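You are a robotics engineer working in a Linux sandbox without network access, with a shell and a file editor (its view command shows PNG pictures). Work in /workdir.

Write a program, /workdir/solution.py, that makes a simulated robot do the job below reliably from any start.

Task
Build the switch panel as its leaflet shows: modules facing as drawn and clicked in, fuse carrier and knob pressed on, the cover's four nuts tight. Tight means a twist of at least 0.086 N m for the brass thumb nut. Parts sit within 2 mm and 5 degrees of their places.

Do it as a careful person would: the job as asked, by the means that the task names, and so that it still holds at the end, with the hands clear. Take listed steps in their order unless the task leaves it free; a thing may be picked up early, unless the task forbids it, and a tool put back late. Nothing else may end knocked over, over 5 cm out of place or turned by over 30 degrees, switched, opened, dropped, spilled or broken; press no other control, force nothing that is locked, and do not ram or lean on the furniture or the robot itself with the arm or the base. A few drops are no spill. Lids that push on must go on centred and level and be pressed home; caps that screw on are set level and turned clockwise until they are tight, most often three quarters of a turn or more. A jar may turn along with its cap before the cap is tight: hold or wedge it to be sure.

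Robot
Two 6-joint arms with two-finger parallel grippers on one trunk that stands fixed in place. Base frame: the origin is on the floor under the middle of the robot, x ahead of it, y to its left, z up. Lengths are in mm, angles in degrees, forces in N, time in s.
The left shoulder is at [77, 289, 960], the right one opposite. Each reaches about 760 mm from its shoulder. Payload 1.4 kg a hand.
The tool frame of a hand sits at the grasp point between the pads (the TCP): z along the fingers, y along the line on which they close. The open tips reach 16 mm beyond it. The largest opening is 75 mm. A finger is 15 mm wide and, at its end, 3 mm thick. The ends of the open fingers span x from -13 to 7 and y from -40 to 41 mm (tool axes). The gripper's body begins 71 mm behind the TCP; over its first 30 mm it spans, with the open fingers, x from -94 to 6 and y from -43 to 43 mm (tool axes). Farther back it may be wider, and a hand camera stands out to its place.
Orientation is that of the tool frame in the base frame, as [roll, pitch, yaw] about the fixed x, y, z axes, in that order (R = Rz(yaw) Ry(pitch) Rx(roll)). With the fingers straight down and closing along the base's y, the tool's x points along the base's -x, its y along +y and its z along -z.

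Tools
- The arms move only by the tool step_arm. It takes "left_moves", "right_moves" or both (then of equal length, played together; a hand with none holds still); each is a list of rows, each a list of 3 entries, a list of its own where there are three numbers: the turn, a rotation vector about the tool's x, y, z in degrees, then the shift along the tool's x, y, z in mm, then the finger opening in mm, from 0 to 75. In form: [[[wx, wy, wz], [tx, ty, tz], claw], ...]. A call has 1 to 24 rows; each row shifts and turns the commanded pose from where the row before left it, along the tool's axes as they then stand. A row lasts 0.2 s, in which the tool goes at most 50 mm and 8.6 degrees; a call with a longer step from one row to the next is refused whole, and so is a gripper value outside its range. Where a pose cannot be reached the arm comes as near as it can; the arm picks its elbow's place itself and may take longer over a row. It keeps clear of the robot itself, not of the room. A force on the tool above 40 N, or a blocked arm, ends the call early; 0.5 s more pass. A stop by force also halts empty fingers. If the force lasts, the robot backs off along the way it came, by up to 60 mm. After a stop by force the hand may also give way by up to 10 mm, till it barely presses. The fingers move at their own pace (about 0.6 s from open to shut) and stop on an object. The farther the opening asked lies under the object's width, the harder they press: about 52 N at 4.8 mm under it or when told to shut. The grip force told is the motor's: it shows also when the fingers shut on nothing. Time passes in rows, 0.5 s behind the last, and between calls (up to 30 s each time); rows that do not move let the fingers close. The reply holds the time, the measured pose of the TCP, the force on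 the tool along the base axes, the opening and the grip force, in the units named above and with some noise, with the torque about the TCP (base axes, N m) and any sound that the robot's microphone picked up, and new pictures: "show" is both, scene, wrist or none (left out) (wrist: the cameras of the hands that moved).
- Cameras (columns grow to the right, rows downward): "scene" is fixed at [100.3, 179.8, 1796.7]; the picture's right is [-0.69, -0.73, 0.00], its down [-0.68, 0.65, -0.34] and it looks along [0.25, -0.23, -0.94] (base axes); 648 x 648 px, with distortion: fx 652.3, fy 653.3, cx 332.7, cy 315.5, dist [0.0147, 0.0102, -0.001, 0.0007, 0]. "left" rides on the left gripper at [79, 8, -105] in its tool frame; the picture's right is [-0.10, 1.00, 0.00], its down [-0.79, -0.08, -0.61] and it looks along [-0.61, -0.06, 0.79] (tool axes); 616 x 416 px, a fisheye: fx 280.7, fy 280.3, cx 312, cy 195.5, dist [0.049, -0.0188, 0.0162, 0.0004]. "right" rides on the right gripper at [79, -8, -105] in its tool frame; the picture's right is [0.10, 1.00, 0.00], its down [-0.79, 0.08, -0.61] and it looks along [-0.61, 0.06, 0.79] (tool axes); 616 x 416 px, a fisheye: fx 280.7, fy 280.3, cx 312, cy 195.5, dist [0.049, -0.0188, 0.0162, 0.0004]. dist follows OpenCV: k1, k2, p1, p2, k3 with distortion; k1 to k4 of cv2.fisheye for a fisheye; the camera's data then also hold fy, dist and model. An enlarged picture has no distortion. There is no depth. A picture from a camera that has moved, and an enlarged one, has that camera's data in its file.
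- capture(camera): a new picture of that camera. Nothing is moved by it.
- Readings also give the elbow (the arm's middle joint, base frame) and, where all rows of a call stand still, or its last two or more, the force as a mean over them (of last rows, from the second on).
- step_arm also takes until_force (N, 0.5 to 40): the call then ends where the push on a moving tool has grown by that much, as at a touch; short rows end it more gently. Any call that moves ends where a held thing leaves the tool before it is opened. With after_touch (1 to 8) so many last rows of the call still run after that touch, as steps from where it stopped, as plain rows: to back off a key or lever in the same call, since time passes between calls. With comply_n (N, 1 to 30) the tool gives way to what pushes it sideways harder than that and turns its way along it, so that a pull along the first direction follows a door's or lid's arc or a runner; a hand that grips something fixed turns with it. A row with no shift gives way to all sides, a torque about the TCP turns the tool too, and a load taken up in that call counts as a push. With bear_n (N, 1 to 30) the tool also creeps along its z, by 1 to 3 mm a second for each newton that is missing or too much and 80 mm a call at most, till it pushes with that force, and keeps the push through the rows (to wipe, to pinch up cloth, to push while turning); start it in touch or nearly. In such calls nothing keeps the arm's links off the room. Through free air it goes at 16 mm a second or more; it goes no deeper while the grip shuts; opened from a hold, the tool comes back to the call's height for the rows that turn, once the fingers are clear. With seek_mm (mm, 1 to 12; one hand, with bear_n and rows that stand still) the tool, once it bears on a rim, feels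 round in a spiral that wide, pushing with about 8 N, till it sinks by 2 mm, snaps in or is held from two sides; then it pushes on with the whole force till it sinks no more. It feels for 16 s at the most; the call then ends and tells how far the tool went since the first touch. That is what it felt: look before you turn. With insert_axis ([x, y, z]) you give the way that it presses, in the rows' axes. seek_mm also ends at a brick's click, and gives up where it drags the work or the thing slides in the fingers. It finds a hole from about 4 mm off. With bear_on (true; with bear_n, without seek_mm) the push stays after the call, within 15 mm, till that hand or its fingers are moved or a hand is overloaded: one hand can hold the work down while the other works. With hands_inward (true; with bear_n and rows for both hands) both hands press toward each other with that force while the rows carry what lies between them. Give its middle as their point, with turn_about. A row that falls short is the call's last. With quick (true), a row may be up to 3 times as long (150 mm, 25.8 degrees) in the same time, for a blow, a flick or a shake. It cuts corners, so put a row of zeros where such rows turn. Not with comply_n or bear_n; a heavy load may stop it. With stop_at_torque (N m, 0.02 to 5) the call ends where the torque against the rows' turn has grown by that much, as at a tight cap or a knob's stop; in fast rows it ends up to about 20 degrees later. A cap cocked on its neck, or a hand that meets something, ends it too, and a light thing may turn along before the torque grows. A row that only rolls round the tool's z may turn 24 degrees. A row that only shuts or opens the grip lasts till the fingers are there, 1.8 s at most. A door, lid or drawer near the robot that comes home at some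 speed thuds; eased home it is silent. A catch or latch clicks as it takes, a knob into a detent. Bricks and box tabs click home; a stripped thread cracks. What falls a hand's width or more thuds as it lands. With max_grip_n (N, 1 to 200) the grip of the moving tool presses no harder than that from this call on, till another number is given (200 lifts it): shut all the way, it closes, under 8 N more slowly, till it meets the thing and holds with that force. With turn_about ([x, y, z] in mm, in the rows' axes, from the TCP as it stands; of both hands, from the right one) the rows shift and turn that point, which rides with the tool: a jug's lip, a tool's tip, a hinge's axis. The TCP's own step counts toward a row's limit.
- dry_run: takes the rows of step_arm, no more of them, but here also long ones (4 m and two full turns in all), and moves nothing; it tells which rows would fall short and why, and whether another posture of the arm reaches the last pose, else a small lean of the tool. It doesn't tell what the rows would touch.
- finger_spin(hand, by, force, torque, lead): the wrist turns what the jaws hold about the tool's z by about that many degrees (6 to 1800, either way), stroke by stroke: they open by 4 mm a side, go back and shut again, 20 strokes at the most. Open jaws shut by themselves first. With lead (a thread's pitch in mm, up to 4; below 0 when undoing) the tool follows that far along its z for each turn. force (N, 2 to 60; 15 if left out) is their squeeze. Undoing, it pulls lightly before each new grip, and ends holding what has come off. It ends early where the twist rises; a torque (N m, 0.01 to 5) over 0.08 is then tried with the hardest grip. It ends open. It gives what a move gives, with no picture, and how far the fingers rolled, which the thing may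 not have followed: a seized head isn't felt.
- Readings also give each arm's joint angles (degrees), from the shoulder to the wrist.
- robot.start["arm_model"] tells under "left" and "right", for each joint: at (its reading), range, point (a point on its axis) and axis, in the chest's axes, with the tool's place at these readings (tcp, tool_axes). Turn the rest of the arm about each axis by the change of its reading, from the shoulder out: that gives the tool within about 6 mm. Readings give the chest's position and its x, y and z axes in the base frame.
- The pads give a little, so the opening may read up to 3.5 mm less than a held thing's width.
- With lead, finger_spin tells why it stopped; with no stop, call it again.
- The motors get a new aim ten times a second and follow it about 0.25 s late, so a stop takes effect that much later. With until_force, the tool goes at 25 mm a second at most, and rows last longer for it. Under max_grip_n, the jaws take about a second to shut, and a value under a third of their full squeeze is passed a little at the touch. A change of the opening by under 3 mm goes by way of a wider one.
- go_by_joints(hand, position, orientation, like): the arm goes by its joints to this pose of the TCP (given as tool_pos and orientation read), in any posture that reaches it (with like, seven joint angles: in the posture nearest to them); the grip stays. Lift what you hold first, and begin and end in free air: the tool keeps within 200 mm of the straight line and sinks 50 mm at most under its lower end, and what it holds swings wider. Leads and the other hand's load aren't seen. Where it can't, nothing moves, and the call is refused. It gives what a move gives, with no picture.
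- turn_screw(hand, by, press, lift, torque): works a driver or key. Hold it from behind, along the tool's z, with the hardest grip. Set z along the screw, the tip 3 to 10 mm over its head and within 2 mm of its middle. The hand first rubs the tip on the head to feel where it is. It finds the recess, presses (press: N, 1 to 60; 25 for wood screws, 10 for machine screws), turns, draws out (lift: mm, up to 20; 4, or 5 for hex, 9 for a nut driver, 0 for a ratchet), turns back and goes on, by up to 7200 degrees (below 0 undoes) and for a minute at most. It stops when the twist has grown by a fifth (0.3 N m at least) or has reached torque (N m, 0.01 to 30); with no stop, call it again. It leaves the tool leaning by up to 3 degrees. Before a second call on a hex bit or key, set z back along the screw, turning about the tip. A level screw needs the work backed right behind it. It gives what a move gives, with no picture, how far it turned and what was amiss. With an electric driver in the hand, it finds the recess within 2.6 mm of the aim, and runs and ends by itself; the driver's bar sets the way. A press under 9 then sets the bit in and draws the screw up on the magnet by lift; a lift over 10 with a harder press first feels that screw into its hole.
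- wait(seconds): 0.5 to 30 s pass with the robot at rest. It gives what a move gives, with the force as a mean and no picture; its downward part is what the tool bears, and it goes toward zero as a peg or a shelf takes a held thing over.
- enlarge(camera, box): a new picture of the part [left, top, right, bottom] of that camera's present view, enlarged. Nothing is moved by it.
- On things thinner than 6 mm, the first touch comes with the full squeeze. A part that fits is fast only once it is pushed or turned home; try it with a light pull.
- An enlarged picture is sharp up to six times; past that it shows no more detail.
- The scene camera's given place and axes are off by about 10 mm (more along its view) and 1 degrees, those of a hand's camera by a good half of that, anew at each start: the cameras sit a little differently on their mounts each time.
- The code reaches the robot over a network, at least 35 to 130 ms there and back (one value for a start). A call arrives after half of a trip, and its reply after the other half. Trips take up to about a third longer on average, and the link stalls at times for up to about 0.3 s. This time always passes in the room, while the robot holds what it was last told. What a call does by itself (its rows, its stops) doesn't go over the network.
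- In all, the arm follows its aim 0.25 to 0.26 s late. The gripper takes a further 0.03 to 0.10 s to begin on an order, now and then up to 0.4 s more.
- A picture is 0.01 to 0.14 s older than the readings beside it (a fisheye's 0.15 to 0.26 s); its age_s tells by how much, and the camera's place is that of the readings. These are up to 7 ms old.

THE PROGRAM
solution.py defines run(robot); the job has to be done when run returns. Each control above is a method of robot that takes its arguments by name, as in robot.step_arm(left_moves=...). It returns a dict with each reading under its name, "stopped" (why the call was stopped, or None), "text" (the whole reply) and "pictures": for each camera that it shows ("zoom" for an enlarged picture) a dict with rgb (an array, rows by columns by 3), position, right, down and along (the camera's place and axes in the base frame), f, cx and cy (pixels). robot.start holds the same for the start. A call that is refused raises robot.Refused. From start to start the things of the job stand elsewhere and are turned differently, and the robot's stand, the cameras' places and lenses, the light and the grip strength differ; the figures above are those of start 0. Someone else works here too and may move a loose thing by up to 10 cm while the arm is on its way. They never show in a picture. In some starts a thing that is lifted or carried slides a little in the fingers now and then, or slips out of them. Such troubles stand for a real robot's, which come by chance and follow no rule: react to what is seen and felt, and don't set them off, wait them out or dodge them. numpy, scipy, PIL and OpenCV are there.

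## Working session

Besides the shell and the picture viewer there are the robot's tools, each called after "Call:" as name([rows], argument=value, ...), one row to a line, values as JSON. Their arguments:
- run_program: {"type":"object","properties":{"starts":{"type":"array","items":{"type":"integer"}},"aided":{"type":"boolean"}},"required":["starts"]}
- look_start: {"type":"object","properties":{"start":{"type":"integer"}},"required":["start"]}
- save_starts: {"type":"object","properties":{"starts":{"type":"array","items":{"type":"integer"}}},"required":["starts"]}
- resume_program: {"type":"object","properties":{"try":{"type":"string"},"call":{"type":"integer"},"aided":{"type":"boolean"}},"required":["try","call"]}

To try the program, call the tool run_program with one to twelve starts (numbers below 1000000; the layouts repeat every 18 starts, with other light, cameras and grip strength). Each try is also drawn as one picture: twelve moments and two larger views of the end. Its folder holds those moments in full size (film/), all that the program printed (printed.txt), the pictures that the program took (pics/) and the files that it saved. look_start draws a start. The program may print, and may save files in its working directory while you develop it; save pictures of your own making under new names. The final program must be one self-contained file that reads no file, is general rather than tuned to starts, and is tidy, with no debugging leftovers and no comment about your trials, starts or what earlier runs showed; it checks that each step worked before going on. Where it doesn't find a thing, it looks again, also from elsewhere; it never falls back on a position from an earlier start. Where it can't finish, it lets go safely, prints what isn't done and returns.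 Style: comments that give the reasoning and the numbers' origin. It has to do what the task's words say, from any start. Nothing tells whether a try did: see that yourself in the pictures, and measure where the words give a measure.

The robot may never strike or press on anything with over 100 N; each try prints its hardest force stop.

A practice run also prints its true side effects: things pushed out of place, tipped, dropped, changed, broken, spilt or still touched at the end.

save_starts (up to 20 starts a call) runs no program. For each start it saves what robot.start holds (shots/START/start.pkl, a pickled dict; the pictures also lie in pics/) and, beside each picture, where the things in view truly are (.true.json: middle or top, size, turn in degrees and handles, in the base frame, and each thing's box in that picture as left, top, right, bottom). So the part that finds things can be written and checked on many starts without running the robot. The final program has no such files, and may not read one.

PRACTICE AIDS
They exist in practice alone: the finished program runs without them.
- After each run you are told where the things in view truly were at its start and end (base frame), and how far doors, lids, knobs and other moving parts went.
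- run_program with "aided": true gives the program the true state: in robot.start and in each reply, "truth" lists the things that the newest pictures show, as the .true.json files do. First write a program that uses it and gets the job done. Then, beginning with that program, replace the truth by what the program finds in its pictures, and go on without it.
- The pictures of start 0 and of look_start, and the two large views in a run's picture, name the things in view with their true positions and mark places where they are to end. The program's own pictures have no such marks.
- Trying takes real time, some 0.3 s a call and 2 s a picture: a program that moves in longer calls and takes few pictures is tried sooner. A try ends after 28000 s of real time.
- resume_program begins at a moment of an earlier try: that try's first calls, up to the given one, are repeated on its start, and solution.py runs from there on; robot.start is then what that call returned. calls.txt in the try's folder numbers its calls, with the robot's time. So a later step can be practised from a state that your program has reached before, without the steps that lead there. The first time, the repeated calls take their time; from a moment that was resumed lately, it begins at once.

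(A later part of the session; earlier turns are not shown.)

```bash
cd /workdir/dev; cat src/e_scene.py src/g_plan.py
```

```text
# ----------------------------------------------------------------------------------------------
# What is where: one Kalman filter for the arms' reading errors and the poses of all things
# ----------------------------------------------------------------------------------------------

def carry(T):
    """Turns a small twist in some axes into the same motion in the axes that lie at T in them."""
    R, (x, y, z) = T[:3, :3].T, np.radians(T[:3, 3])
    return np.block([[R, R @ [[0, z, -y], [-z, 0, x], [y, -x, 0]]], [np.zeros((3, 3)), R]])


class Hand(Arm):
    """An arm with a model of how its true pose differs from its readings."""

    # For each joint: a fixed offset, a part that changes with the posture, the play, and the sag
    # under the hand's weight. Then the shoulder's place and the camera's seat on the hand.
    OFFSET, WANDER, SLACK, SAG, STAND, SEAT = (slice(a, b) for a, b in itertools.pairwise((0, 6, 12, 18, 24, 27, 33)))
    SPREAD = np.r_[1.5, 1.5, 1.5, 3.5, 2.5, 2.5, 0.2, 0.2, 0.2, 0.45, 0.35, 0.4, 0.4 * PLAY, 0, 0.7, 0.7, 1.5, 1.5, 0,
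                   10, 10, 8, 4, 4, 7, 0.6, 0.6, 0.6]

    def __init__(self, robot, side, first):
        super().__init__(robot, side)
        self.states = np.arange(first, first + len(self.SPREAD))
        self.errors = np.zeros(len(self.SPREAD))
        self.errors[self.SLACK] = PLAY
        self.lens = Picture(robot.start["pictures"][side])
        self.mount = inv(forward(self.sign, self.q)) @ self.lens.told
        self.seen_at = self.q.copy()
        # The gripper's body, which fills this patch of every picture, is a neutral grey.
        self.grey = np.median(self.lens.rgb[330:400, 230:400].reshape(-1, 3), axis=0) + 4.0

    def bump(self, change):
        self.errors = self.errors + change

    def factors(self, q, sense):
        """What the four kinds of joint error are multiplied by at these readings."""
        weight = forward(self.sign, q + np.r_[np.zeros((1, 6)), 0.01 * np.eye(6)])[:, 2] @ [-44, 0, -120, 1]
        lever = (weight[0] - weight[1:]) / np.radians(0.01) / 300
        # The hand's weight takes up the play of a joint that it turns; else the link trails the motor.
        return np.array([np.ones(6), np.full(6, self.nearness(q)), np.clip(lever / 0.04 - sense, -1, 1), lever])

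    def nearness(self, q):
        return np.exp(-np.linalg.norm(q - self.seen_at) / 40)

    def joint_error(self, q, sense):
        return (self.factors(q, sense) * self.errors[:24].reshape(4, 6)).sum(0)

    @property
    def T(self):
        """The tool's true pose."""
        return shift(*self.errors[self.STAND]) @ forward(self.sign, self.q + self.joint_error(self.q, self.sense))

    @property
    def eye(self):
        """The camera's true pose in the tool's axes."""
        return self.mount @ untwist(self.errors[self.SEAT])

    def rough_reading(self, T):
        """The joint readings for true tool poses (any array of them), to within a degree."""
        return backward(self.sign, shift(*-self.errors[self.STAND]) @ T) - self.errors[self.OFFSET]

    def rough_links(self, q):
        return [shift(*self.errors[self.STAND]) @ T for T in links(self.sign, q + self.errors[self.OFFSET])]

    def reading(self, T, sense=0):
        q = self.rough_reading(T)
        if spare(q) < -1:
            raise Trouble(f"a pose is out of the {self.side} arm's reach")
        return q + self.errors[self.OFFSET] - self.joint_error(q, sense)

    def lower(self, T, within, lever=0.0, rise=16.0):
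        """Come down onto the pose T from above, each joint slowly and from a known side.

        Friction and play then act alike each time, so what one approach misses by, the next makes
        good. Joints that a descent hardly turns are given a run-up. It is near enough when no point
        up to lever from the tool is off by more than within.
        """
        run = self.reading(T) - self.reading(shift(z=rise) @ T)
        J = jacobian(self.sign, self.reading(T))
        way = np.where(run < 0, -1.0, 1.0)
        way[[0, 4, 5]] = 1, -np.sign(J[:3, 0] @ J[:3, 4]), 1  # so that the run-ups partly cancel
        run = way * np.maximum(np.abs(run), 2 * PLAY + 0.9)
        run[1] -= max(0.0, rise + J[2] @ run) / J[2, 1]
        goal = self.reading(T, way)
        for _ in range(3):
            self.follow([goal - left * run for left in (1, 1, 0.7, 0.42, 0.22, 0.09, 0.02, 0, 0)])
            if globals().get("VERBOSE"): log("  lower", (self.q - goal) * way, "lead", self.lead() * way, "run", run)  #DEV
            self.learn()
            if np.linalg.norm(J @ (self.q - goal) * [1, 1, 0.4, 0, 0, np.radians(lever)]) < within:
                break

    def slide(self, way, step=4.0):
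        """Move straight by this vector (base axes) from where the last move was to end."""
        T = shift(*self.errors[self.STAND]) @ forward(self.sign, self.goal + self.errors[self.OFFSET])
        shares = np.linspace(0, 1, 2 + int(np.linalg.norm(way) / step))[1:]
        self.follow([self.rough_reading(shift(*share * np.array(way)) @ T) for share in shares])

    @property
    def short(self):
        """How far (base axes) the tool stands from where the last move was to end."""
        return forward(self.sign, self.q)[:3, 3] - forward(self.sign, self.goal)[:3, 3]


class Thing:
    """Something with a pose T on its parent: a hand, another thing, or (None) the room."""

    def __init__(self, kind, states):
        self.kind, self.looks, self.states = kind, kind, states
        self.model = base_model() if kind == "base" else cover_model() if kind == "cover" else part_model(kind)
        self.local, self.parent, self.known = np.eye(4), None, False
        self.origin = self.seat = None  # where it was picked up; the seat on the base that it is in
        self.turned, self.moves = 0.0, 0  # how far a nut has been screwed on; how often it was set down
        self.lost = self.fallen = False  # it was known before; it does not stand upright

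    def bump(self, change):
        self.local = self.local @ untwist(change)

    @property
    def T(self):
        return self.local if self.parent is None else self.parent.T @ self.local


class Scene:
    # What a picture cannot tell however sharp it is: the models are only so exact.
    FLOOR = np.diag([0.1, 0.1, 0.25, 0.25, 0.25, 0.1]) ** 2

    def __init__(self, robot):
        size = len(Hand.SPREAD)
        self.hands = [Hand(robot, "right", 0), Hand(robot, "left", size)]
        kinds = ["base", "cover"] + [kind for kind, _, _ in LEAFLET] + ["knob", "carrier"] + ["nut"] * len(STUDS)
        self.things = [Thing(kind, 2 * size + 6 * k + np.arange(6)) for k, kind in enumerate(kinds)]
        self.base, self.cover = self.things[:2]
        self.fixed, self.upset = [], set()  # kinds and seats of what is fitted; kinds of which one may have fallen
        self.P = np.diag(np.r_[Hand.SPREAD, Hand.SPREAD, np.zeros(6 * len(kinds))] ** 2)

    @property
    def known(self):
        return [thing for thing in self.things if thing.known]

    def held(self, hand):
        return next((thing for thing in self.known if thing.parent is hand), None)

    def put(self, thing, T, parent, spread):
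        """Start afresh with a thing at pose T in the room."""
        thing.parent, thing.local, thing.known = parent, T if parent is None else inv(parent.T) @ T, True
        self.P[thing.states], self.P[:, thing.states] = 0, 0
        self.loosen(thing, spread)

    def lose(self, thing):
        """A thing has to be sought again; where it was last stays noted."""
        thing.local, thing.parent, thing.seat, thing.turned = thing.T, None, None, 0.0
        thing.known, thing.lost = False, True
        self.upset.add(thing.kind)

    def fix(self, thing, seat):
        """A thing that sits in its seat is a part of the base from now on."""
        self.base.model.add(thing.model, seat)
        self.things.remove(thing)
        self.fixed.append((thing.kind, seat))

    def loosen(self, thing, spread):
        """The thing may have moved by this much (sideways, up, tilt, turn)."""
        R = np.kron(np.eye(2), thing.T[:3, :3])
        self.P[np.ix_(thing.states, thing.states)] += R.T @ np.diag(np.array(spread)[[0, 0, 1, 2, 2, 3]] ** 2.0) @ R

    def arrive(self, hand):
        """Before a picture: the part of the error that changes with the posture is partly forgotten."""
        moved = np.abs(hand.q - hand.seen_at).max() > 0.15
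        kept, states = hand.nearness(hand.q) * (0.9 if moved else 0.99), hand.states[Hand.WANDER]
        hand.errors[Hand.WANDER] *= kept
        self.P[states] *= kept
        self.P[:, states] *= kept
        self.P[states, states] += (1 - kept ** 2) * Hand.SPREAD[Hand.WANDER] ** 2
        hand.seen_at = hand.q.copy()

    def expect(self, hand, thing):
        """The thing's pose in the hand's camera (None: the hand's own), and its change with each state."""
        H, local = np.zeros((6, len(self.P))), np.eye(4)
        while isinstance(thing, Thing):
            H[:, thing.states] = carry(local)
            local, thing = thing.local @ local, thing.parent or "room"
        if thing == "room":
            tool, factors = hand.T, hand.factors(hand.q, hand.sense)
            J = np.kron(np.eye(2), tool[:3, :3].T) @ jacobian(hand.sign, hand.q + hand.joint_error(hand.q, hand.sense))
            H[:, hand.states[Hand.STAND]] = -carry(local)[:, :3]
            local = inv(tool) @ local
            H[:, hand.states[:24]] = -np.tile(carry(local) @ J, 4) * factors.ravel()
        T = inv(hand.eye) @ local
        H[:, hand.states[Hand.SEAT]] = -carry(T)
        return T, H

    def doubt(self, H):
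        return H @ self.P @ H.T + self.FLOOR

    def absorb(self, hand, thing, fit, limit=30.0):
        """Take in a fit, unless it is too far (chi squared over limit) from what was expected."""
        total = np.zeros(len(self.P))
        for round_ in range(3):
            T, H = self.expect(hand, thing)
            S = self.doubt(H)
            gain = np.linalg.inv(fit.info @ S + np.eye(6))
            pull = gain @ (fit.info @ (twist(inv(T) @ fit.T) + H @ total) + fit.gradient)
            fit.chi = getattr(fit, "chi", pull @ S @ pull)  #DEV
            if round_ == 0 and pull @ S @ pull > limit:
                return False
            change = self.P @ H.T @ pull - total
            total += change
            for owner in self.hands + self.things:
                owner.bump(change[owner.states])
        PH = self.P @ H.T
        self.P = self.P - PH @ gain @ fit.info @ PH.T
        self.P = (self.P + self.P.T) / 2
        return True


class View:
    """A picture from a hand's camera, with what is known of the scene."""

    def __init__(self, scene, hand, data):
        self.scene, self.hand, self.picture = scene, hand, Picture(data)
        self.fingers, self.body = hand_models(hand.width)
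        scene.arrive(hand)

    @property
    def camera(self):
        return self.hand.T @ self.hand.eye

    def screens(self, but=None, near=None):
        """The solids that may hide a thing or a place, in the camera's axes, a little larger than life."""
        solids = [moved_solid(inv(self.hand.eye), planes, 1.2) for planes in self.body.solids]
        seen_from = inv(self.camera)
        near, size = (near, 35) if but is None else (but.T[:3, 3], but.model.radius)
        for thing in self.scene.known:
            if thing is not but and np.linalg.norm(thing.T[:3, 3] - near) < thing.model.radius + size + 60:
                # What a thing rests on, or what rests on it, hides it only with its true size.
                margin = -0.5 if but is not None and (but.parent is thing or thing.parent is but) else 0.8
                solids += [moved_solid(seen_from @ thing.T, planes, margin) for planes in thing.model.solids]
        return solids

    def in_sight(self, points):
        """Which of these points lie in the picture, not behind the hand, and not at too flat a slant."""
        X = apply(inv(self.camera), points)
        free = self.picture.inside(self.picture.project(X), 8) & (unit(self.camera[:3, 3] - points)[:, 2] > 0.3)
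        for planes in self.body.solids:
            free &= ~hidden(X, np.zeros(3), moved_solid(inv(self.hand.eye), planes, 2.0))
        return free

    def shows(self, thing):
        """The share of a thing that is in sight."""
        return self.in_sight(apply(thing.T, thing.model.edges["point"][::5])).mean()

    def screened(self, thing):
        """Whether other things hide most of a thing."""
        T = inv(self.camera) @ thing.T
        free, left = (len(visible_edges(thing.model, T, self.picture, screens)[0]) for screens in ((), self.screens(thing)))
        return free >= 20 and left < max(30, 0.4 * free)

    def clear_at(self, point):
        """Whether a part at this point would show whole, and steeply enough to read its marks."""
        return self.in_sight(at(circle(74, *point[:2], 10), point[2] + 5)).all() and unit(self.camera[:3, 3] - point)[2] > 0.5

    def fit(self, thing, guess=None):
        """Fit a thing (None: the fingers), searching as far as its place is in doubt, or round a guess."""
        model, screens = (self.fingers, ()) if thing is None else (thing.model, self.screens(thing))
        prior, H = self.scene.expect(self.hand, thing)
        S = self.scene.doubt(H)
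        T, spread = (prior, 2.5 * np.sqrt(np.diag(S))) if guess is None else (inv(self.camera) @ guess, np.repeat([20, 6], 3))
        reach, swing = spread[:3].max(), np.radians(spread[3:].max()) * min(model.radius, 100)
        starts = [T]
        if reach + swing > 6:
            # The fingers are slid across the view at several depths. Other things are slid in the
            # directions that explain a shift across the view best: mostly over the table.
            if thing is None:
                axes, poses = np.eye(3)[:2], [shift(*unit(T[:3, 3]) * depth) @ T for depth in np.linspace(-reach, reach, 7)]
            else:
                across, doubt = np.linalg.svd(T[None, :3, 3])[2][1:], T[:3, :3] @ S[:3, :3] @ T[:3, :3].T
                axes = np.linalg.solve(across @ doubt @ across.T, across @ doubt) if guess is None else self.camera[:2, :3]
                count = 1 + 2 * int(min(swing / max(1.5, reach / 7), 8))
                poses = [T @ pose(from_rotvec(thing.T[2, :3] * angle))
                         for angle in (np.arange(count) - count // 2) * 2 * spread[3:].max() / count]
            starts = [found for _, found in scan(model, poses, self.picture, axes, max(reach, 6), screens, 3)] or starts
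        far = np.clip((reach + swing) / (1 if starts[0] is T else 4), 2, 8)
        fits = [fit_edges(model, start, self.picture, 4 * S, screens, np.geomspace(far, 0.6, 3 + int(far / 3)), prior) for start in starts]
        return max(fits, key=lambda fit: fit.share)

    def track(self, thing, least=0.55):
        """Refine a thing's pose, and with it the arm's; tells whether it was found."""
        fit = self.fit(thing)
        before = self.scene.expect(self.hand, thing)[0]  #DEV
        found = fit.share > least and fit.count >= 20 and self.scene.absorb(self.hand, thing, fit)
        track_log(self, thing, fit, before, found)  #DEV
        return found
# ----------------------------------------------------------------------------------------------
# Planning: where a hand may go
# ----------------------------------------------------------------------------------------------

def box(low, high, T=np.eye(4)):
    """A box as the pose of its middle and its half sizes."""
    low, high = np.array(low, float), np.array(high, float)
    return T @ shift(*(low + high) / 2), (high - low) / 2


def boxes_of(thing, T=None):
    return [box(corners.min(0), corners.max(0), thing.T if T is None else T) for corners in thing.model.corners]


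def corners_of(thing, T=None):
    return apply(thing.T if T is None else T, np.concatenate(thing.model.corners))


class Room:
    """The furniture, measured from the table's front left corner, which is read off the pictures."""

    DEPTH = 445.0  # a wall stands behind the table and another at its left end
    PLINTH = (290.0, -680.0, -225.0)  # front, right and left end of the block that the leaflet leans on

    def __init__(self):
        self.table = self.seen = 0.0  # where any view has shown the table, and anything at all
        self.bare = 0.0  # where the latest view has shown the table
        self.corner = np.array([200.0, 420.0])  # until it is seen: as near as can be
        self.right_end = -530.0  # the parts are sought up to here; other people's things stand beyond

    def learn(self, view):
        plan = Plan(view, TABLE, 5.0, view.scene.known)
        self.table, self.seen = np.maximum(self.table, plan.maps["table"]), np.maximum(self.seen, plan.known)
        self.bare = np.where(plan.known > 0, plan.maps["table"], self.bare)
        x, y = np.meshgrid(np.arange(-40, self.DEPTH + 40, plan.step), np.arange(-1000, 40, plan.step), indexing="ij")
        drawing = np.where(self.on_table(x, y), 1, -1).astype(np.float32)
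        score = cv2.filter2D(2 * self.table - self.seen, -1, drawing, anchor=(200, 8), borderType=cv2.BORDER_CONSTANT)
        self.corner = plan.place(np.unravel_index(score.argmax(), score.shape))

    def bare_round(self, points):
        """How far from each point the table is bare."""
        distance = 5.0 * cv2.distanceTransform(cv2.medianBlur((self.bare > 0.6).astype(np.uint8), 3), cv2.DIST_L2, 5)
        return distance[tuple(np.round((points[..., :2] - Plan.LOW) / 5).astype(int).T)]

    def on_table(self, x, y, margin=0.0):
        front, right, left = self.PLINTH
        return ((x >= margin) & (x < self.DEPTH - margin) & (y < -margin)
                & ~((x >= front - margin) & (y >= right - margin) & (y < left + margin)))

    def holds(self, point, margin=0.0):
        return self.on_table(*(point[:2] - self.corner), margin) and point[1] > self.right_end

    def boxes(self):
        far, corner, (front, right, left) = 2000, shift(*self.corner, TABLE), self.PLINTH
        board = corner @ pose(turn("y", 17), (front + 3, 0, 40))
        return [box((-far, -far, -far), (far, far, 0), corner),
                box((self.DEPTH - 3, -far, 0), (far, far, far), corner),
                box((self.DEPTH - 52, -far, 215), (far, far, far), corner),  # the window's frame
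                box((-far, 5, 0), (far, far, far), corner),
                box((front, right + 2, 0), (far, left, 40), corner),
                box((0, right + 6, 0), (12, left, 330), board),  # the leaflet
                box((0, right + 60, 0), (far, left, 330), board)]  # and what props it


@functools.cache
def hand_balls(opening):
    """Balls (x, y, z, radius) in the tool's axes that outline the hand; the larger include a margin."""
    heights, backs, thicknesses = np.array(FINGER_SLICES)[::-1].T
    balls = [(x, side * (opening / 2 + y * np.interp(z, heights, thicknesses)), z, 0.5 + (FINGER_TIP - z) / 25)
             for z in (FINGER_TIP, 10, 3, -5, -15, -28, -43, -58)
             for x in np.linspace(np.interp(z, heights, backs), FINGER_FRONT, 3) for y in (0, 1) for side in (-1, 1)]
    balls += [(x, y, z, 5) for x in np.linspace(-94, 6, 5) for y in (-43, -15, 15, 43) for z in (-71, -101)]  # the body
    return np.array(balls + [(85, -8, -113, 18), (85, 8, -113, 18), (45, 0, -118, 14), (-44, 0, -125, 50)])  # camera, its stalk, motor


class Planner:
    def __init__(self, scene, room):
        self.scene, self.room = scene, room
        self.mishaps = []  # tool poses at which an arm was held back

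    def obstacles(self, hand, but=None, parked=True):
        things = [thing for thing in self.scene.known if thing is not but and thing.parent is not hand]
        boxes = self.room.boxes() + [one for thing in things for one in boxes_of(thing)]
        # Other people's things stand beyond the last of the parts on the right.
        boxes.append(box((0, -2000, 0), (2000, min([-500] + [thing.T[1, 3] for thing in things]) - 60, TABLE + 110)))
        # The robot keeps some 20 mm from the plate that its arms stand on, and from their feet.
        boxes += [box((-200, -520, 790), (182, 520, 888))] + [box((-50, y - 70, 800), (140, y + 70, 1030)) for y in (-300, 300)]
        for other in self.scene.hands:
            if other is not hand:
                balls = self.balls(other, backward(other.sign, parking(other)) if parked else other.q, 75)
                boxes.append(box((balls[:, :3] - balls[:, 3:]).min(0), (balls[:, :3] + balls[:, 3:]).max(0)))
        return boxes

    def balls(self, hand, q, opening, load=None):
        """The balls of hand and wrist, and the corners of a load (tool axes), at these readings."""
        _, pitch, _, tool = hand.rough_links(q)
        on_tool = hand_balls(round(opening))
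        if load is not None:
            on_tool = np.r_[on_tool, np.c_[load, np.ones(len(load))]]
        sets = []
        # The motor of the wrist's swing stands out ahead of the hand.
        for T, balls in ((tool, on_tool), (pitch, np.array([(0, 0, 0, 52), (-15, 0, -WRIST, 48), (48, 0, -WRIST, 40)]))):
            middles = balls[:, :3] @ np.swapaxes(T[..., :3, :3], -1, -2) + T[..., None, :3, 3]
            sets.append(np.concatenate([middles, np.broadcast_to(balls[:, 3:], middles.shape[:-1] + (1,))], -1))
        return np.concatenate(sets, -2)

    def gaps(self, hand, q, opening, boxes, load=None):
        """The least distance between the hand and the boxes (up to 40 mm) for each row of readings."""
        balls = self.balls(hand, q, opening, load)
        rows, gaps = balls.reshape(-1, 4), np.full(balls[..., 0].size, 40.0)
        bottoms = rows[:, 2] - rows[:, 3]
        for T, half in boxes:
            near = np.flatnonzero(bottoms < T[2, 3] + np.abs(T[2, :3]) @ half + 40)
            x, y, z = np.abs(T[:3, :3].T @ (rows[near, :3] - T[:3, 3]).T) - half[:, None]
            gaps[near] = np.minimum(gaps[near], np.maximum(np.maximum(x, y), z) - rows[near, 3])
        return gaps.reshape(balls.shape[:-1]).min(-1)

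    def costs(self, hand, stages, opening, boxes):
        """How awkward each row of tool poses is, over all its stages; infinite where it can't be done."""
        q = hand.rough_reading(np.array(stages))
        # Near full stretch a millimetre takes degrees of the elbow, so that keeps a larger reserve.
        left = np.minimum(spare(q) - 4, np.nan_to_num(q[..., 2] - 28, nan=-1)).min(0)
        cost = np.full(left.shape, np.inf)
        if (left > 0).any():
            gap = self.gaps(hand, q[:, left > 0], opening, boxes).min(0)
            # As a last resort the margins in the balls and boxes are used up.
            tight = 1.5 * ramp(gap, 8, 0) ** 2 + np.where(gap > 0, 0, np.where(gap > -4, 8 - 2 * gap, np.inf))
            cost[left > 0] = tight + 2 * ramp(left[left > 0], 22, 0) ** 2
        for T in self.mishaps:
            apart = np.asarray(stages[0]) - T
            cost += 6 * np.exp(-(apart[..., :3, :3] ** 2).sum((-1, -2)) / 0.1 - (apart[..., :3, 3] ** 2).sum(-1) / 100 ** 2)
        return cost

    def route(self, hand, goal, opening):
        """Joint readings that lead to goal clear of everything, drawn up and back as far as need be."""
        held = self.scene.held(hand)
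        load = None if held is None else np.r_[corners_of(held, held.local), apply(held.local, thinned(held.model.edges["point"], 90))]
        boxes, ends = self.obstacles(hand, parked=False), np.array([hand.q, goal])
        at_ends = self.gaps(hand, ends, opening, boxes, load)

        tools, home = hand.rough_links(ends)[-1], backward(hand.sign, parking(hand))
        # A load is kept low and well inside the table's edge, so that it comes to no harm if it falls.
        edge = -np.inf if held is None else min(self.room.corner[0] + 90, tools[:, 0, 3].min() - 5)

        def slack(stops):
            path = np.r_[ends[:1], stops, ends[1:]]
            if spare(stops).min() < 0:
                return -np.inf
            q = np.concatenate([np.linspace(a, b, 2 + int(np.abs(a - b).max() / 3)) for a, b in zip(path, path[1:])])
            # Fast moves stray by some 15 mm; less is asked only near an end that has less itself.
            asked = np.minimum(18, (at_ends - 2 + np.abs(q[:, None] - ends).max(2)).min(1))
            outside = 6 * ramp(edge - hand.rough_links(q)[-1][:, 0, 3].min(), 0, 60)
            return -np.linalg.norm(np.minimum(self.gaps(hand, q, opening, boxes, load) - asked, 0), 4) - outside

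        inward, best = unit([60, -300 * hand.sign, 0] - tools[:, :3, 3] * [1, 1, 0]), (-np.inf, np.array([home]))
        higher = tools[:, 2, 3] - tools[:, 2, 3].min()
        ways = [(np.maximum(rise - higher, 0), 0) for rise in (0, 20, 40, 60, 85)]
        ways += [((rise, rise), back) for rise, back in ((25, 0), (25, 30), (60, 15), (60, 70), (110, 40), (110, 120))]
        for share, (rises, back) in itertools.product((0, 1 / 3, 1), ways):
            first, last = (hand.rough_reading(shift(*back * way + UP * rise) @ T) for way, rise, T in zip(inward, rises, tools))
            stops = np.array([first, (1 - share) * (first + last) / 2 + share * home, last])
            best = max(best, (slack(stops), stops), key=lambda entry: entry[0])
            if best[0] == 0:
                return np.r_[stops, ends[1:]]
        # A large load in a tight place: the best of those ways is bent at random till it is free.
        chance = np.random.default_rng(0)
        for _ in range(500):
            stops = best[1] + chance.normal(0, 5, best[1].shape) * (chance.random(best[1].shape) < 0.3)
            best = max(best, (slack(stops), stops), key=lambda entry: entry[0])
            if best[0] > -2:
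                break
        if best[0] < -15:
            raise Trouble(f"the {hand.side} arm finds no free way")
        return np.r_[best[1], ends[1:]]

    def viewpoint(self, hand, point, turned=0.0, unlike=()):
        """A tool pose from which the camera looks down at a point, which shows above the fingers.

        It is turned that far from the way to the shoulder, and apart from the camera poses in unlike.
        """
        azimuth = np.degrees(np.arctan2(point[1] + 300 * hand.sign, point[0] - 60))
        poses, liking = [], []
        for slant, swing, farther in itertools.product(range(5, 65, 10), range(-90, 91, 15), (0, -50, 50, 110)):
            R = turn("z", azimuth + swing) @ turn("y", 15 - slant) @ DOWN
            back = turn("z", azimuth + swing) @ turn("y", -slant) @ UP
            poses.append(pose(R, point + (270 + farther) * back - R @ hand.mount[:3, 3]))
            alike = sum(ramp(np.degrees(np.linalg.norm(back - unit(T[:3, 3] - point))), 38, 10) for T in unlike)
            liking.append(((slant - 15) / 25) ** 2 + ((swing - turned) / 45) ** 2 + abs(farther) / 60 + 8 * alike)
        grown = [(T, half + 20) for T, half in self.obstacles(hand)]
        cost = self.costs(hand, [poses], 75, grown) + liking
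        return poses[cost.argmin()] if np.isfinite(cost.min()) else None


def parking(hand):
    return pose(DOWN, (250, -300 * hand.sign, 965))
```

```bash
cd /workdir/dev; cat src/g_take.py src/h_look.py
```

```text
# ----------------------------------------------------------------------------------------------
# Planning: how to take a thing so that it can be put where it belongs
# ----------------------------------------------------------------------------------------------

# For each kind: the height down to which the fingers reach, and its size there in x and y.
GRIPS = {**{kind: (BODY + 3.5, width, LENGTH) for kind, width in WIDTH.items()},
         "carrier": (13.0, 16.0, 32.0), "knob": (5.0, 23.8, 23.8), "nut": (4.0, 19.0, 19.0), "cover": (0.8, 0.0, COVER_BAR)}
LEANS = np.arange(-30, 56, 5)  # beyond these the gripper's body or the camera would come down to the table
LOOSE = 7.0  # the fingers open this much to let go


def tip_pose(R, x, y, z):
    """The tool's pose with the fingertips' lowest corner at height z and their middle over (x, y)."""
    lowest = min((R @ [edge, 0, FINGER_TIP])[2] for edge in (FINGER_SLICES[0][1], FINGER_FRONT))
    return pose(R, np.r_[([x, y, 0] - R @ [0.3, 0, 13.0])[:2], z - lowest])


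def standoff(T):
    """Where the tool waits before it comes down to the pose T."""
    return shift(z=25) @ T @ shift(z=-45)


@functools.cache
def grasps(kind):
    """Tool poses in a thing's axes (heading by lean); for each heading the thing's size between the
    pads and across them."""
    low, *sizes = GRIPS[kind]
    # The camera has to see the ends of the cover's windows; a nut needs room to roll along the pads.
    inset = {"cover": 25, "nut": 2}.get(kind, 0)
    headings = np.arange(0, 360, 180 if kind == "cover" else 90 if SYMMETRY[kind] else 15)
    poses = [[flat(0, 0, 0, heading) @ tip_pose(turn("y", -lean) @ DOWN, -inset, 0, low) for lean in LEANS]
             for heading in headings]
    return (np.array(poses), *np.array([sizes[::-1] if heading % 180 == 0 else sizes for heading in headings]).T)


def opening_for(width, slant=0):
    """Wide enough to pass a thing by 8 mm on either side, with the fingers that many degrees off square."""
    return (width + 22 * np.sin(np.radians(slant))) / np.cos(np.radians(slant)) + 16


def oddness(variant):
    return np.abs(variant) @ [1 / 6, 1 / 8, 1 / 8, 1 / 4]


# Next to a wall or at the end of the reach the fingers may come askew, canted sideways (degrees), short
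# of the thing's middle, or with the thing nearer to one of them (mm). The plainest come first.
VARIANTS = sorted(itertools.product((0, -8, 8, -15, 15), (0, -10, 10, -18, 18), (0, 8, 15), (0, -7, 7)), key=oddness)


def varied(kind, skew, cant, inset, aside):
    """A variant of all grasps: the tool's poses with the fingers open and shut, and their opening."""
    poses, widths, lengths = grasps(kind)
    frames = turns(2, np.arange(len(poses)) * 360 / len(poses))[:, None] @ shift(-inset, 0, GRIPS[kind][0])
    shut = frames @ shift(-inset) @ np.linalg.inv(frames) @ poses
    reach = frames @ pose(turn("z", skew) @ turn("x", cant)) @ np.linalg.inv(frames) @ shut @ shift(y=aside)
    reach[..., 2, 3] -= 0.35 * widths[:, None] * np.sin(np.radians(abs(cant)))  # the higher finger has to get a hold
    on_face = inset + widths / 2 * np.tan(np.radians(abs(skew))) + 4.5 <= lengths / 2
    openings = np.minimum(75, opening_for(widths, np.hypot(skew, cant)) + 2 * abs(aside))
    return reach, shut, openings * (on_face | (skew == inset == 0))


def holds(kind):
    """The lines along which a fallen part may be gripped (the y axes of these poses), and its size along each."""
    height, widths = part_model(kind).height, grasps(kind)[1]
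    sideways = turns(2, np.arange(len(widths)) * 360 / len(widths)) @ shift(z=min(height, FLANGE) - 7)
    endways = shift(z=height / 2) @ turns(0, np.array([-90, 90]))
    return np.r_[sideways, endways], np.r_[widths, height, height]


ROLLS = np.arange(0, 360, 5)
ROLLED = turns(1, -ROLLS) @ pose(DOWN) @ shift(z=-13)  # the tool at all angles round such a line


def relay(thing):
    """The cost of one move more: at first as much as a lean of 35 degrees, and dearer each time."""
    return 2.5 * (1 + thing.moves ** 2)


@dataclasses.dataclass
class Move:
    """A hand takes a thing and brings it to the target pose.

    The tool's pose in the thing's axes is reach while the fingers are open, and grasp once they have
    shut and so pushed the thing straight.
    """
    cost: float
    hand: Hand
    thing: Thing
    reach: np.ndarray
    opening: float
    grasp: np.ndarray
    width: float
    target: np.ndarray


class Mover(Planner):
    def grasp_costs(self, hand, thing, poses, openings):
        """The cost of coming down onto each of these tool poses; each row has its own opening (0: none)."""
        boxes, cost = self.obstacles(hand, thing), np.full(poses.shape[:2], np.inf)
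        for opening in set(openings) - {0}:
            low = poses[openings == opening]
            cost[openings == opening] = self.costs(hand, [low, shift(z=30) @ low, standoff(low)], opening, boxes)
        return cost

    def pick_costs(self, hand, thing):
        """The cost of each grasp where the thing stands, and the variant that it takes."""
        costs = []
        for variant in VARIANTS if thing.kind in (*WIDTH, "carrier") else VARIANTS[:1]:
            if costs and oddness(variant) > np.min(costs):
                break
            reach, _, openings = varied(thing.kind, *variant)
            costs.append(self.grasp_costs(hand, thing, thing.T @ reach, openings) + oddness(variant) + (LEANS / 50) ** 2)
        return np.min(costs, 0), np.array(VARIANTS)[np.argmin(costs, 0)]

    def seat_costs(self, hand, thing, T, depth):
        """The cost of each grasp at the seat; the flatter the camera looks, the worse it judges."""
        poses, widths, _ = grasps(thing.kind)
        cost = self.grasp_costs(hand, thing, shift(z=depth) @ T @ poses, widths + LOOSE)
        if thing.kind == "nut":
            cost += self.strokes(hand, thing, T)[0]
        return cost + np.where(LEANS > 40, np.inf, (LEANS / (15 if thing.kind == "cover" else 24)) ** 2)

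    def strokes(self, hand, nut, T):
        """For each grasp on a nut at pose T: the cost and the angle of the best clockwise stroke from it."""
        poses, widths, _ = grasps(nut.kind)
        single, step = self.costs(hand, [T @ poses], opening_for(widths[0]), self.obstacles(hand, nut)), 360 // len(poses)
        angles = np.arange(0, 151, step)
        worst = np.maximum.accumulate([np.roll(single, angle // step, 0) for angle in angles])
        cost = worst[2:] + 300 / angles[2:, None, None]
        return cost.min(0), angles[2:][cost.argmin(0)]

    def at_seat(self, thing):
        """The best hand and grasp for a thing that is in its seat, and for a nut the stroke's angle."""
        T, hands = self.scene.base.T @ thing.seat, self.scene.hands
        costs = np.array([self.seat_costs(hand, thing, T, 0 if thing.kind == "nut" else 16) for hand in hands])
        if not np.isfinite(costs.min()):
            raise Trouble(f"no hand can reach the {thing.kind} on the base")
        side, *index = np.unravel_index(costs.argmin(), costs.shape)
        stroke = self.strokes(hands[side], thing, T)[1][tuple(index)] if thing.kind == "nut" else None
        return hands[side], grasps(thing.kind)[0][tuple(index)], stroke

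    def best_move(self, hand, thing, picks, put, T, turns=None):
        """The cheapest grasp for picking up and for putting down at T, or at T after one of the turns."""
        (pick, variants), step = picks, 360 // len(put)
        options = [(turned, pick + np.roll(put, -turned // step, 0)) for turned in turns or range(0, 360, SYMMETRY[thing.kind] or step)]
        turned, cost = min(options, key=lambda option: option[1].min())
        index = np.unravel_index(cost.argmin(), cost.shape)
        reach, grasp, openings = varied(thing.kind, *variants[index])
        return Move(cost.min(), hand, thing, reach[index], openings[index[0]], grasp[index],
                    grasps(thing.kind)[1][index[0]], T @ flat(0, 0, 0, turned))

    def free_spots(self, thing, count=12):
        """Places on the table, spread apart, with room for a part and the fingers."""
        grid = np.stack(np.meshgrid(np.arange(200, 620, 15), np.arange(-470, 420, 15), [TABLE]), -1).reshape(-1, 3)
        room = np.minimum(70, self.room.bare_round(grid) + 15) * self.room.on_table(*(grid[:, :2] - self.room.corner).T, 40)
        for other in self.scene.known:
            for T, half in boxes_of(other) * (other is not thing):
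                room = np.minimum(room, np.linalg.norm(np.maximum(np.abs(apply(inv(T), grid)) - half, 0)[:, :2], axis=1))
        reach = [np.linalg.norm(grid[:, :2] - [60, -300 * hand.sign], axis=1) for hand in self.scene.hands]
        liking, spots = room - 0.1 * np.max(reach, 0) - 0.5 * np.maximum(np.min(reach, 0) - 470, 0), []
        liking -= 0.5 * np.maximum(self.room.corner[0] + 100 - grid[:, 0], 0)  # parts may roll off the edge
        liking[room < 45] = -np.inf
        while len(spots) < count and np.isfinite(liking.max()):
            spots.append(grid[liking.argmax()])
            liking[np.linalg.norm(grid - spots[-1], axis=1) < 55] = -np.inf
        return spots

    def plan(self, things, T, depth):
        """The next move that brings one of these like things to the pose T, and whether it ends there.

        If no grasp suits both ends, the thing is first set down on the table, turned or nearer to the
        other hand, so that one does.
        """
        hands, kind = self.scene.hands, things[0].kind
        seats = {hand: self.seat_costs(hand, things[0], T, depth) for hand in hands}
        picks = {(hand, thing): self.pick_costs(hand, thing) for hand in hands for thing in things}
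        best = min((self.best_move(hand, thing, pick, seats[hand], T) for (hand, thing), pick in picks.items()),
                   key=lambda move: move.cost)
        cost, direct = best.cost, best
        if kind == "cover" or cost < relay(best.thing) + 1:
            return best, True
        thing = min(things, key=lambda thing: min(picks[hand, thing][0].min() for hand in hands))
        poses, widths, _ = grasps(kind)
        for spot, yaw in itertools.product(self.free_spots(thing), (0, 30, 60) if SYMMETRY[kind] else (0,)):
            there = flat(*spot, yaw)
            costs = {hand: self.grasp_costs(hand, thing, there @ poses, opening_for(widths)) + (LEANS / 50) ** 2 for hand in hands}
            for turned in range(0, 360, 360 // len(widths)):
                onward = min(self.best_move(hand, thing, (np.roll(costs[hand], -turned * len(widths) // 360, 0), 0 * picks[hand, thing][1]),
                                            seats[hand], T).cost for hand in hands)
                for hand in hands:
                    move = self.best_move(hand, thing, picks[hand, thing], costs[hand], there, [turned])
                    # With no way on from there, a place with more room may still be a step forward.
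                    total = move.cost + relay(thing) + min(onward, 30 + np.linalg.norm(spot - T[:3, 3]) / 50)
                    if total < cost:
                        cost, best = total, move
        if not np.isfinite(cost):
            raise Trouble(f"no hand can take the {kind}")
        return best, best is direct

    def plan_righting(self, thing):
        """The next move for a fallen part: it is rolled a quarter turn about the line of closing, so that it
        stands; or else it is laid on a side, where and how that can best be done next."""
        (frames, widths), hands, quarter = holds(thing.kind), self.scene.hands, len(ROLLS) // 4
        places = np.array([[flat(*spot, yaw) for yaw in range(0, 360, 15)] for spot in self.free_spots(thing)])

        @functools.cache
        def ease(hand, height):
            """The cost of a grip that high over the table, by spot, heading and lean."""
            cost, steep = np.full(places.shape[:2] + ROLLS.shape, np.inf), np.abs(wrap(ROLLS)) <= 60
            tools = (places[:, :, None] @ shift(z=height) @ ROLLED[steep]).reshape(-1, steep.sum(), 4, 4)
            costs = self.grasp_costs(hand, thing, tools, np.full(len(tools), opening_for(widths.max())))
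            cost[..., steep] = costs.reshape(*places.shape[:2], -1)
            return cost

        # What it costs to stand up a part that lies at each spot with its top toward each heading.
        onward = np.full(places.shape[:2], relay(thing) + 30)
        for hand, way in itertools.product(hands, (1, -1)):
            lying, standing = ease(hand, round(min(GRIPS[thing.kind][1:]) / 2)), ease(hand, round(frames[0, 2, 3])).min((0, 1))
            cost = relay(thing) + (np.roll(lying, way * quarter, -1) + standing).min(-1)
            onward = np.minimum(onward, np.roll(cost, (way < 0) * places.shape[1] // 2, 1))
        moves = []
        for hand in hands:
            picks = self.grasp_costs(hand, thing, thing.T @ frames[:, None] @ ROLLED, opening_for(widths))
            for (frame, width, pick), quarters in itertools.product(zip(frames, widths, picks), range(4)):
                lies = turns(1, 90 * quarters) @ inv(frame)
                (x, y, z), height = lies[:3, 2], -corners_of(thing, lies)[:, 2].min()
                if z < -0.5 or not np.isfinite(pick.min()):
                    continue
                then = np.roll(onward, -round(np.degrees(np.arctan2(y, x)) / 15), 1) * (z < 0.5)
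                slope = (thing.T @ frame)[2, 1]
                cost = pick + (slope / 0.25) ** 2 + np.roll(ease(hand, round(height)), quarters * quarter, -1) + then[..., None]
                spot, heading, roll = np.unravel_index(cost.argmin(), cost.shape)
                grasp = frame @ ROLLED[roll]
                moves.append(Move(cost.min(), hand, thing, grasp, opening_for(width), grasp, width, places[spot, heading] @ shift(z=height) @ lies))
        if not any(np.isfinite(move.cost) for move in moves):
            raise Trouble(f"no hand can take the fallen {thing.kind}")
        return min(moves, key=lambda move: move.cost)
# ----------------------------------------------------------------------------------------------
# Moving about and looking
# ----------------------------------------------------------------------------------------------

CARRYING = 0.5  # loads go at this share of full speed: about 100 mm a second


class Lookout:
    """Moves the hands through free air and keeps the scene up to date from their pictures."""

    def __init__(self, robot):
        self.robot, self.scene, self.room = robot, Scene(robot), Room()
        self.planner = Mover(self.scene, self.room)
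        self.base, self.cover = self.scene.base, self.scene.cover
        self.right, self.left = self.scene.hands
        self.parked, self.busy = set(), None  # hands that are out of the way; the thing that is worked on

    def travel(self, hand, T):
        """Bring a hand to pose T; the other one makes room."""
        for other in self.scene.hands:
            if other is not hand:
                self.park(other)
        self.go(hand, hand.reading(T))

    def go(self, hand, q):
        self.parked.discard(hand)
        if not hand.in_step:
            hand.fall_in_step()
        hand.follow(self.planner.route(hand, q, hand.claw), CARRYING if self.scene.held(hand) else 1.0)
        hand.fall_in_step()

    def park(self, hand):
        if hand not in self.parked:
            self.go(hand, backward(hand.sign, parking(hand)))
            self.parked.add(hand)

    def look(self, hand, points=None, margin=15.0):
        """A picture at rest: the whole view, or an enlarged one of these points and a margin (mm)."""
        hand.note(self.robot.wait(seconds=0.5))
        if points is None:
            return View(self.scene, hand, self.robot.capture(camera=hand.side)["pictures"][hand.side])
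        X = apply(inv(hand.T @ hand.eye), np.reshape(points, (-1, 3)))
        uv, size = hand.lens.project(X), np.array(hand.lens.rgb.shape[1::-1])
        # Beyond six times, enlarging brings out nothing more.
        side = np.clip(np.ptp(uv, axis=0).max() + 2 * margin * hand.lens.f[0] / np.linalg.norm(X, axis=1).min(), size[0] / 6, 400)
        corner = np.clip((uv.min(0) + uv.max(0) - side) / 2, 0, size - side)
        reply = self.robot.enlarge(camera=hand.side, box=np.r_[corner, corner + side].round().astype(int).tolist())
        return View(self.scene, hand, reply["pictures"]["zoom"])

    def look_at(self, hand, point, **how):
        """A whole view with the point in it, or None if the hand has no such view."""
        T = self.planner.viewpoint(hand, np.r_[point[:2], TABLE + 20], **how)
        if T is None:
            return None
        self.travel(hand, T)
        return self.look(hand)

    def nearer(self, point):
        """The hands, the one whose shoulder is nearer to the point first."""
        return sorted(self.scene.hands, key=lambda hand: hand.sign * point[1])

    def check_fingers(self, hand):
        """See where the fingers lie in the picture: that tells how the camera sits on the hand."""
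        tips = [(x, y * (hand.width / 2 + 10), z) for x, z in ((5, FINGER_TIP), (-30, -12), (5, -20)) for y in (-1, 1)]
        return self.look(hand, apply(hand.T, tips), 12).track(None, 0.7)

    def bearings(self, view):
        """Put the arm's model right from all that shows in a whole view; notes which parts are gone."""
        if self.base.known and view.shows(self.base) > 0.25 and not view.track(self.base, 0.6):
            self.scene.loosen(self.base, (20, 0, 0, 5))  # it stands loose on the table
            if not view.track(self.base, 0.7):
                doubt = self.scene.P.copy()
                self.scene.loosen(self.base, (50, 0, 0, 15))
                if not find_large(view, self.base):
                    self.scene.P = doubt
        table = colours(view.picture.smooth, view.hand.grey)["table"]
        things = [thing for thing in self.scene.known if thing is not self.base and thing.parent is None]
        for thing in sorted(things, key=lambda thing: np.linalg.norm((thing.T - view.camera)[:3, 3]))[:7]:
            if view.shows(thing) > 0.7 and not view.track(thing, 0.7):
                mask = silhouette(view, [(thing.model.corners, thing.T)])
                if (table * mask).sum() > 0.7 * mask.sum():
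                    log("gone", thing.kind, thing.T[:2, 3])  #DEV
                    self.scene.lose(thing)
        self.room.learn(view)

    def calibrate(self):
        """Find the base, and learn each arm's errors by looking at it from several sides."""
        for hand in (self.left, self.right):
            self.park(hand)
            hand.set_claw(75)
        for hand in self.scene.hands:
            if not any(self.check_fingers(hand) for _ in range(2)):
                log("fingers not found")  #DEV
        for hand in self.scene.hands:
            seen, guess = 0, np.array([400.0, 30.0])  # the base stands between the arms
            for turned in (0, 70, -40, 30, 0, -70):
                view = self.look_at(hand, self.base.T[:2, 3] if self.base.known else guess, turned=turned * hand.sign)
                if view is not None:
                    seen += find_large(view, self.base)
                    self.room.learn(view)
                    guess = self.room.corner + [165, -450]  # in front of the leaflet
                    log("calib", hand.side, turned, seen, self.room.corner, twist(self.base.T))  #DEV
                if seen == 3:
                    break
        if not self.base.known:
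            raise Trouble("the base was not found")

    def missing_parts(self):
        return [thing for thing in self.scene.things if not thing.known and thing.kind not in DRAWINGS]

    def examine(self, hand, point, earlier=()):
        """Take a close look at a point for a missing part. Gives the inspections so far if that stays in doubt."""
        on_table = point[2] == TABLE + 15
        kinds = dict.fromkeys(thing.kind for thing in self.missing_parts() if on_table or thing.lost)
        looks = [*earlier, Inspection(self.look(hand, point, 55), point, kinds)]
        eye = looks[-1].camera[:3, 3]

        def fitted(guess):
            top = UP * part_model(guess.kind).height
            tops = [apply(self.base.T @ seat, top) for kind, seat in self.scene.fixed if kind == guess.kind]
            return not guess.fallen and any(np.linalg.norm(np.cross(one - eye, unit(apply(guess.T, top) - eye))) < 8 for one in tops)

        guesses = [guess for guess in (agreed(looks) if earlier else looks[0].guesses) if not fitted(guess)]
        log("ident", len(looks), point, [(g.kind, round(float(g.score), 2), round(tilt_of(g.T))) for g in guesses[:1] + [g for g in guesses if guesses[0].rivals(g)][:1]])  #DEV
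        if not guesses or guesses[0].score < (0.27 if on_table else 0.33):
            return []
        best = guesses[0]
        lead = best.score - max([0] + [other.score for other in guesses if best.rivals(other)])
        if earlier:
            sure = best.score > (0.36 if on_table else 0.45) and lead > 0.12 - 0.03 * len(looks)
        else:  # one picture does for a part that plainly stands on the table
            sure = on_table and not best.fallen and best.score > 0.5 and lead > 0.1
        return [] if sure and self.adopt(hand, best, bool(earlier)) else looks

    def adopt(self, hand, guess, confirmed):
        """Take a guess for one of the missing parts, if a second picture has confirmed it or the latest bears it out."""
        thing = max((thing for thing in self.missing_parts() if thing.kind == guess.kind), key=lambda thing: thing.lost)
        thing.fallen, thing.model, last = guess.fallen, part_model(guess.kind, guess.fallen), thing.local
        over = corners_of(thing, guess.T)[:, 2].min() - TABLE
        if confirmed and over > 7:
            self.scene.put(thing, guess.T, None, (4, 3, 5, 6))
        elif guess.fallen:
            self.scene.put(thing, shift(z=-over) @ guess.T, None, (6, 1.5, 5, 6))
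        else:
            self.scene.put(thing, flat(*guess.T[:2, 3], TABLE, yaw_of(guess.T)), None, (12, 0.1, 0.1, 10))
        if not self.scene.absorb(hand, thing, guess.fit) and not confirmed:
            thing.known, thing.local = False, last
        return thing.known

    def unexplained(self, point):
        return any(self.missing_parts()) and all(np.linalg.norm((thing.T[:3, 3] - point)[:2]) > 22
                                                 for thing in self.scene.known if thing.kind not in DRAWINGS)

    def take_stock(self, view, near, tops):
        """Identify what a whole view shows clearly near a place, and at the points in tops; gives the other patches."""
        def distance(point):
            return np.linalg.norm(point[:2] - near[:2])

        patches, doubts = sorted(blobs(view, self.room), key=distance), []
        for point in patches + tops:
            if self.unexplained(point) and distance(point) < 190 and view.clear_at(point):
                doubts += [self.examine(view.hand, point)]
        for looks in sorted(filter(None, doubts), key=lambda looks: -looks[0].guesses[0].score):
            point = np.r_[apply(looks[0].guesses[0].T, UP * 12)[:2], looks[0].point[2]]
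            while 0 < len(looks) < 3 and self.unexplained(point):
                other = self.look_at(view.hand, point, unlike=[look.camera for look in looks])
                if other is None:
                    break
                self.bearings(other)
                looks = self.examine(view.hand, point, looks)
        return [point for point in patches if self.unexplained(point)]

    def search(self, wanted):
        """Look where the wanted things were last and then all over the table, till they are known."""
        def distance(place):
            return min((np.linalg.norm(place[:2] - other) for other in last), default=np.inf)

        last = [thing.T[:2, 3] for thing in wanted if thing.lost]
        sweep = [(self.room.corner + offset, []) for offset in
                 ((200, -130), (170, -290), (60, -470), (110, -650), (110, -830), (320, -830), (320, -700), (330, -130))]
        # A part that has fallen on the base or the cover makes no patch; it is sought there point by point.
        for thing, height in ((self.base, DECK + 5), (self.cover, COVER_THICKNESS)):
            if thing in self.scene.known and any(one.lost and one is not self.cover for one in wanted):
                sweep += [(apply(thing.T, (x, 0, 0))[:2], [apply(thing.T, (x + dx, y, height + 15)) for dx in (-22, 22) for y in (-62, -21, 21, 62)])
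                          for x in (-88, 0, 88)]
        sweep.sort(key=lambda entry: distance(entry[0]) + 100 * bool(entry[1]))
        for turned, self.room.right_end in ((0, -530), (50, -600), (-50, -650)):
            places, visited = [(place, side, []) for side in (turned, turned - 50) for place in last], []
            places += [(place, turned, tops) for place, tops in sweep]
            while places and not all(thing.known for thing in wanted):
                place, side, tops = places.pop(0)
                view = self.look_at(self.nearer(place)[0], place, turned=side)
                if view is None:
                    continue
                visited.append(place)
                self.bearings(view)
                if not self.cover.known:
                    find_large(view, self.cover)
                for point in self.take_stock(view, place, tops):
                    # What lies near the place where a thing was lost is looked at first.
                    first = distance(point) < 200
                    planned = visited + [entry[0] for entry in places if not first]
                    if self.room.holds(point, 15) and all(np.linalg.norm(point[:2] - other) > 45 for other in planned):
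                        places.insert(0 if first else len(places), (point[:2], turned, []))
                        visited.append(point[:2])
        missing = [thing.kind for thing in wanted if not thing.known]
        if missing:
            raise NotFound("not found: " + ", ".join(missing))
```

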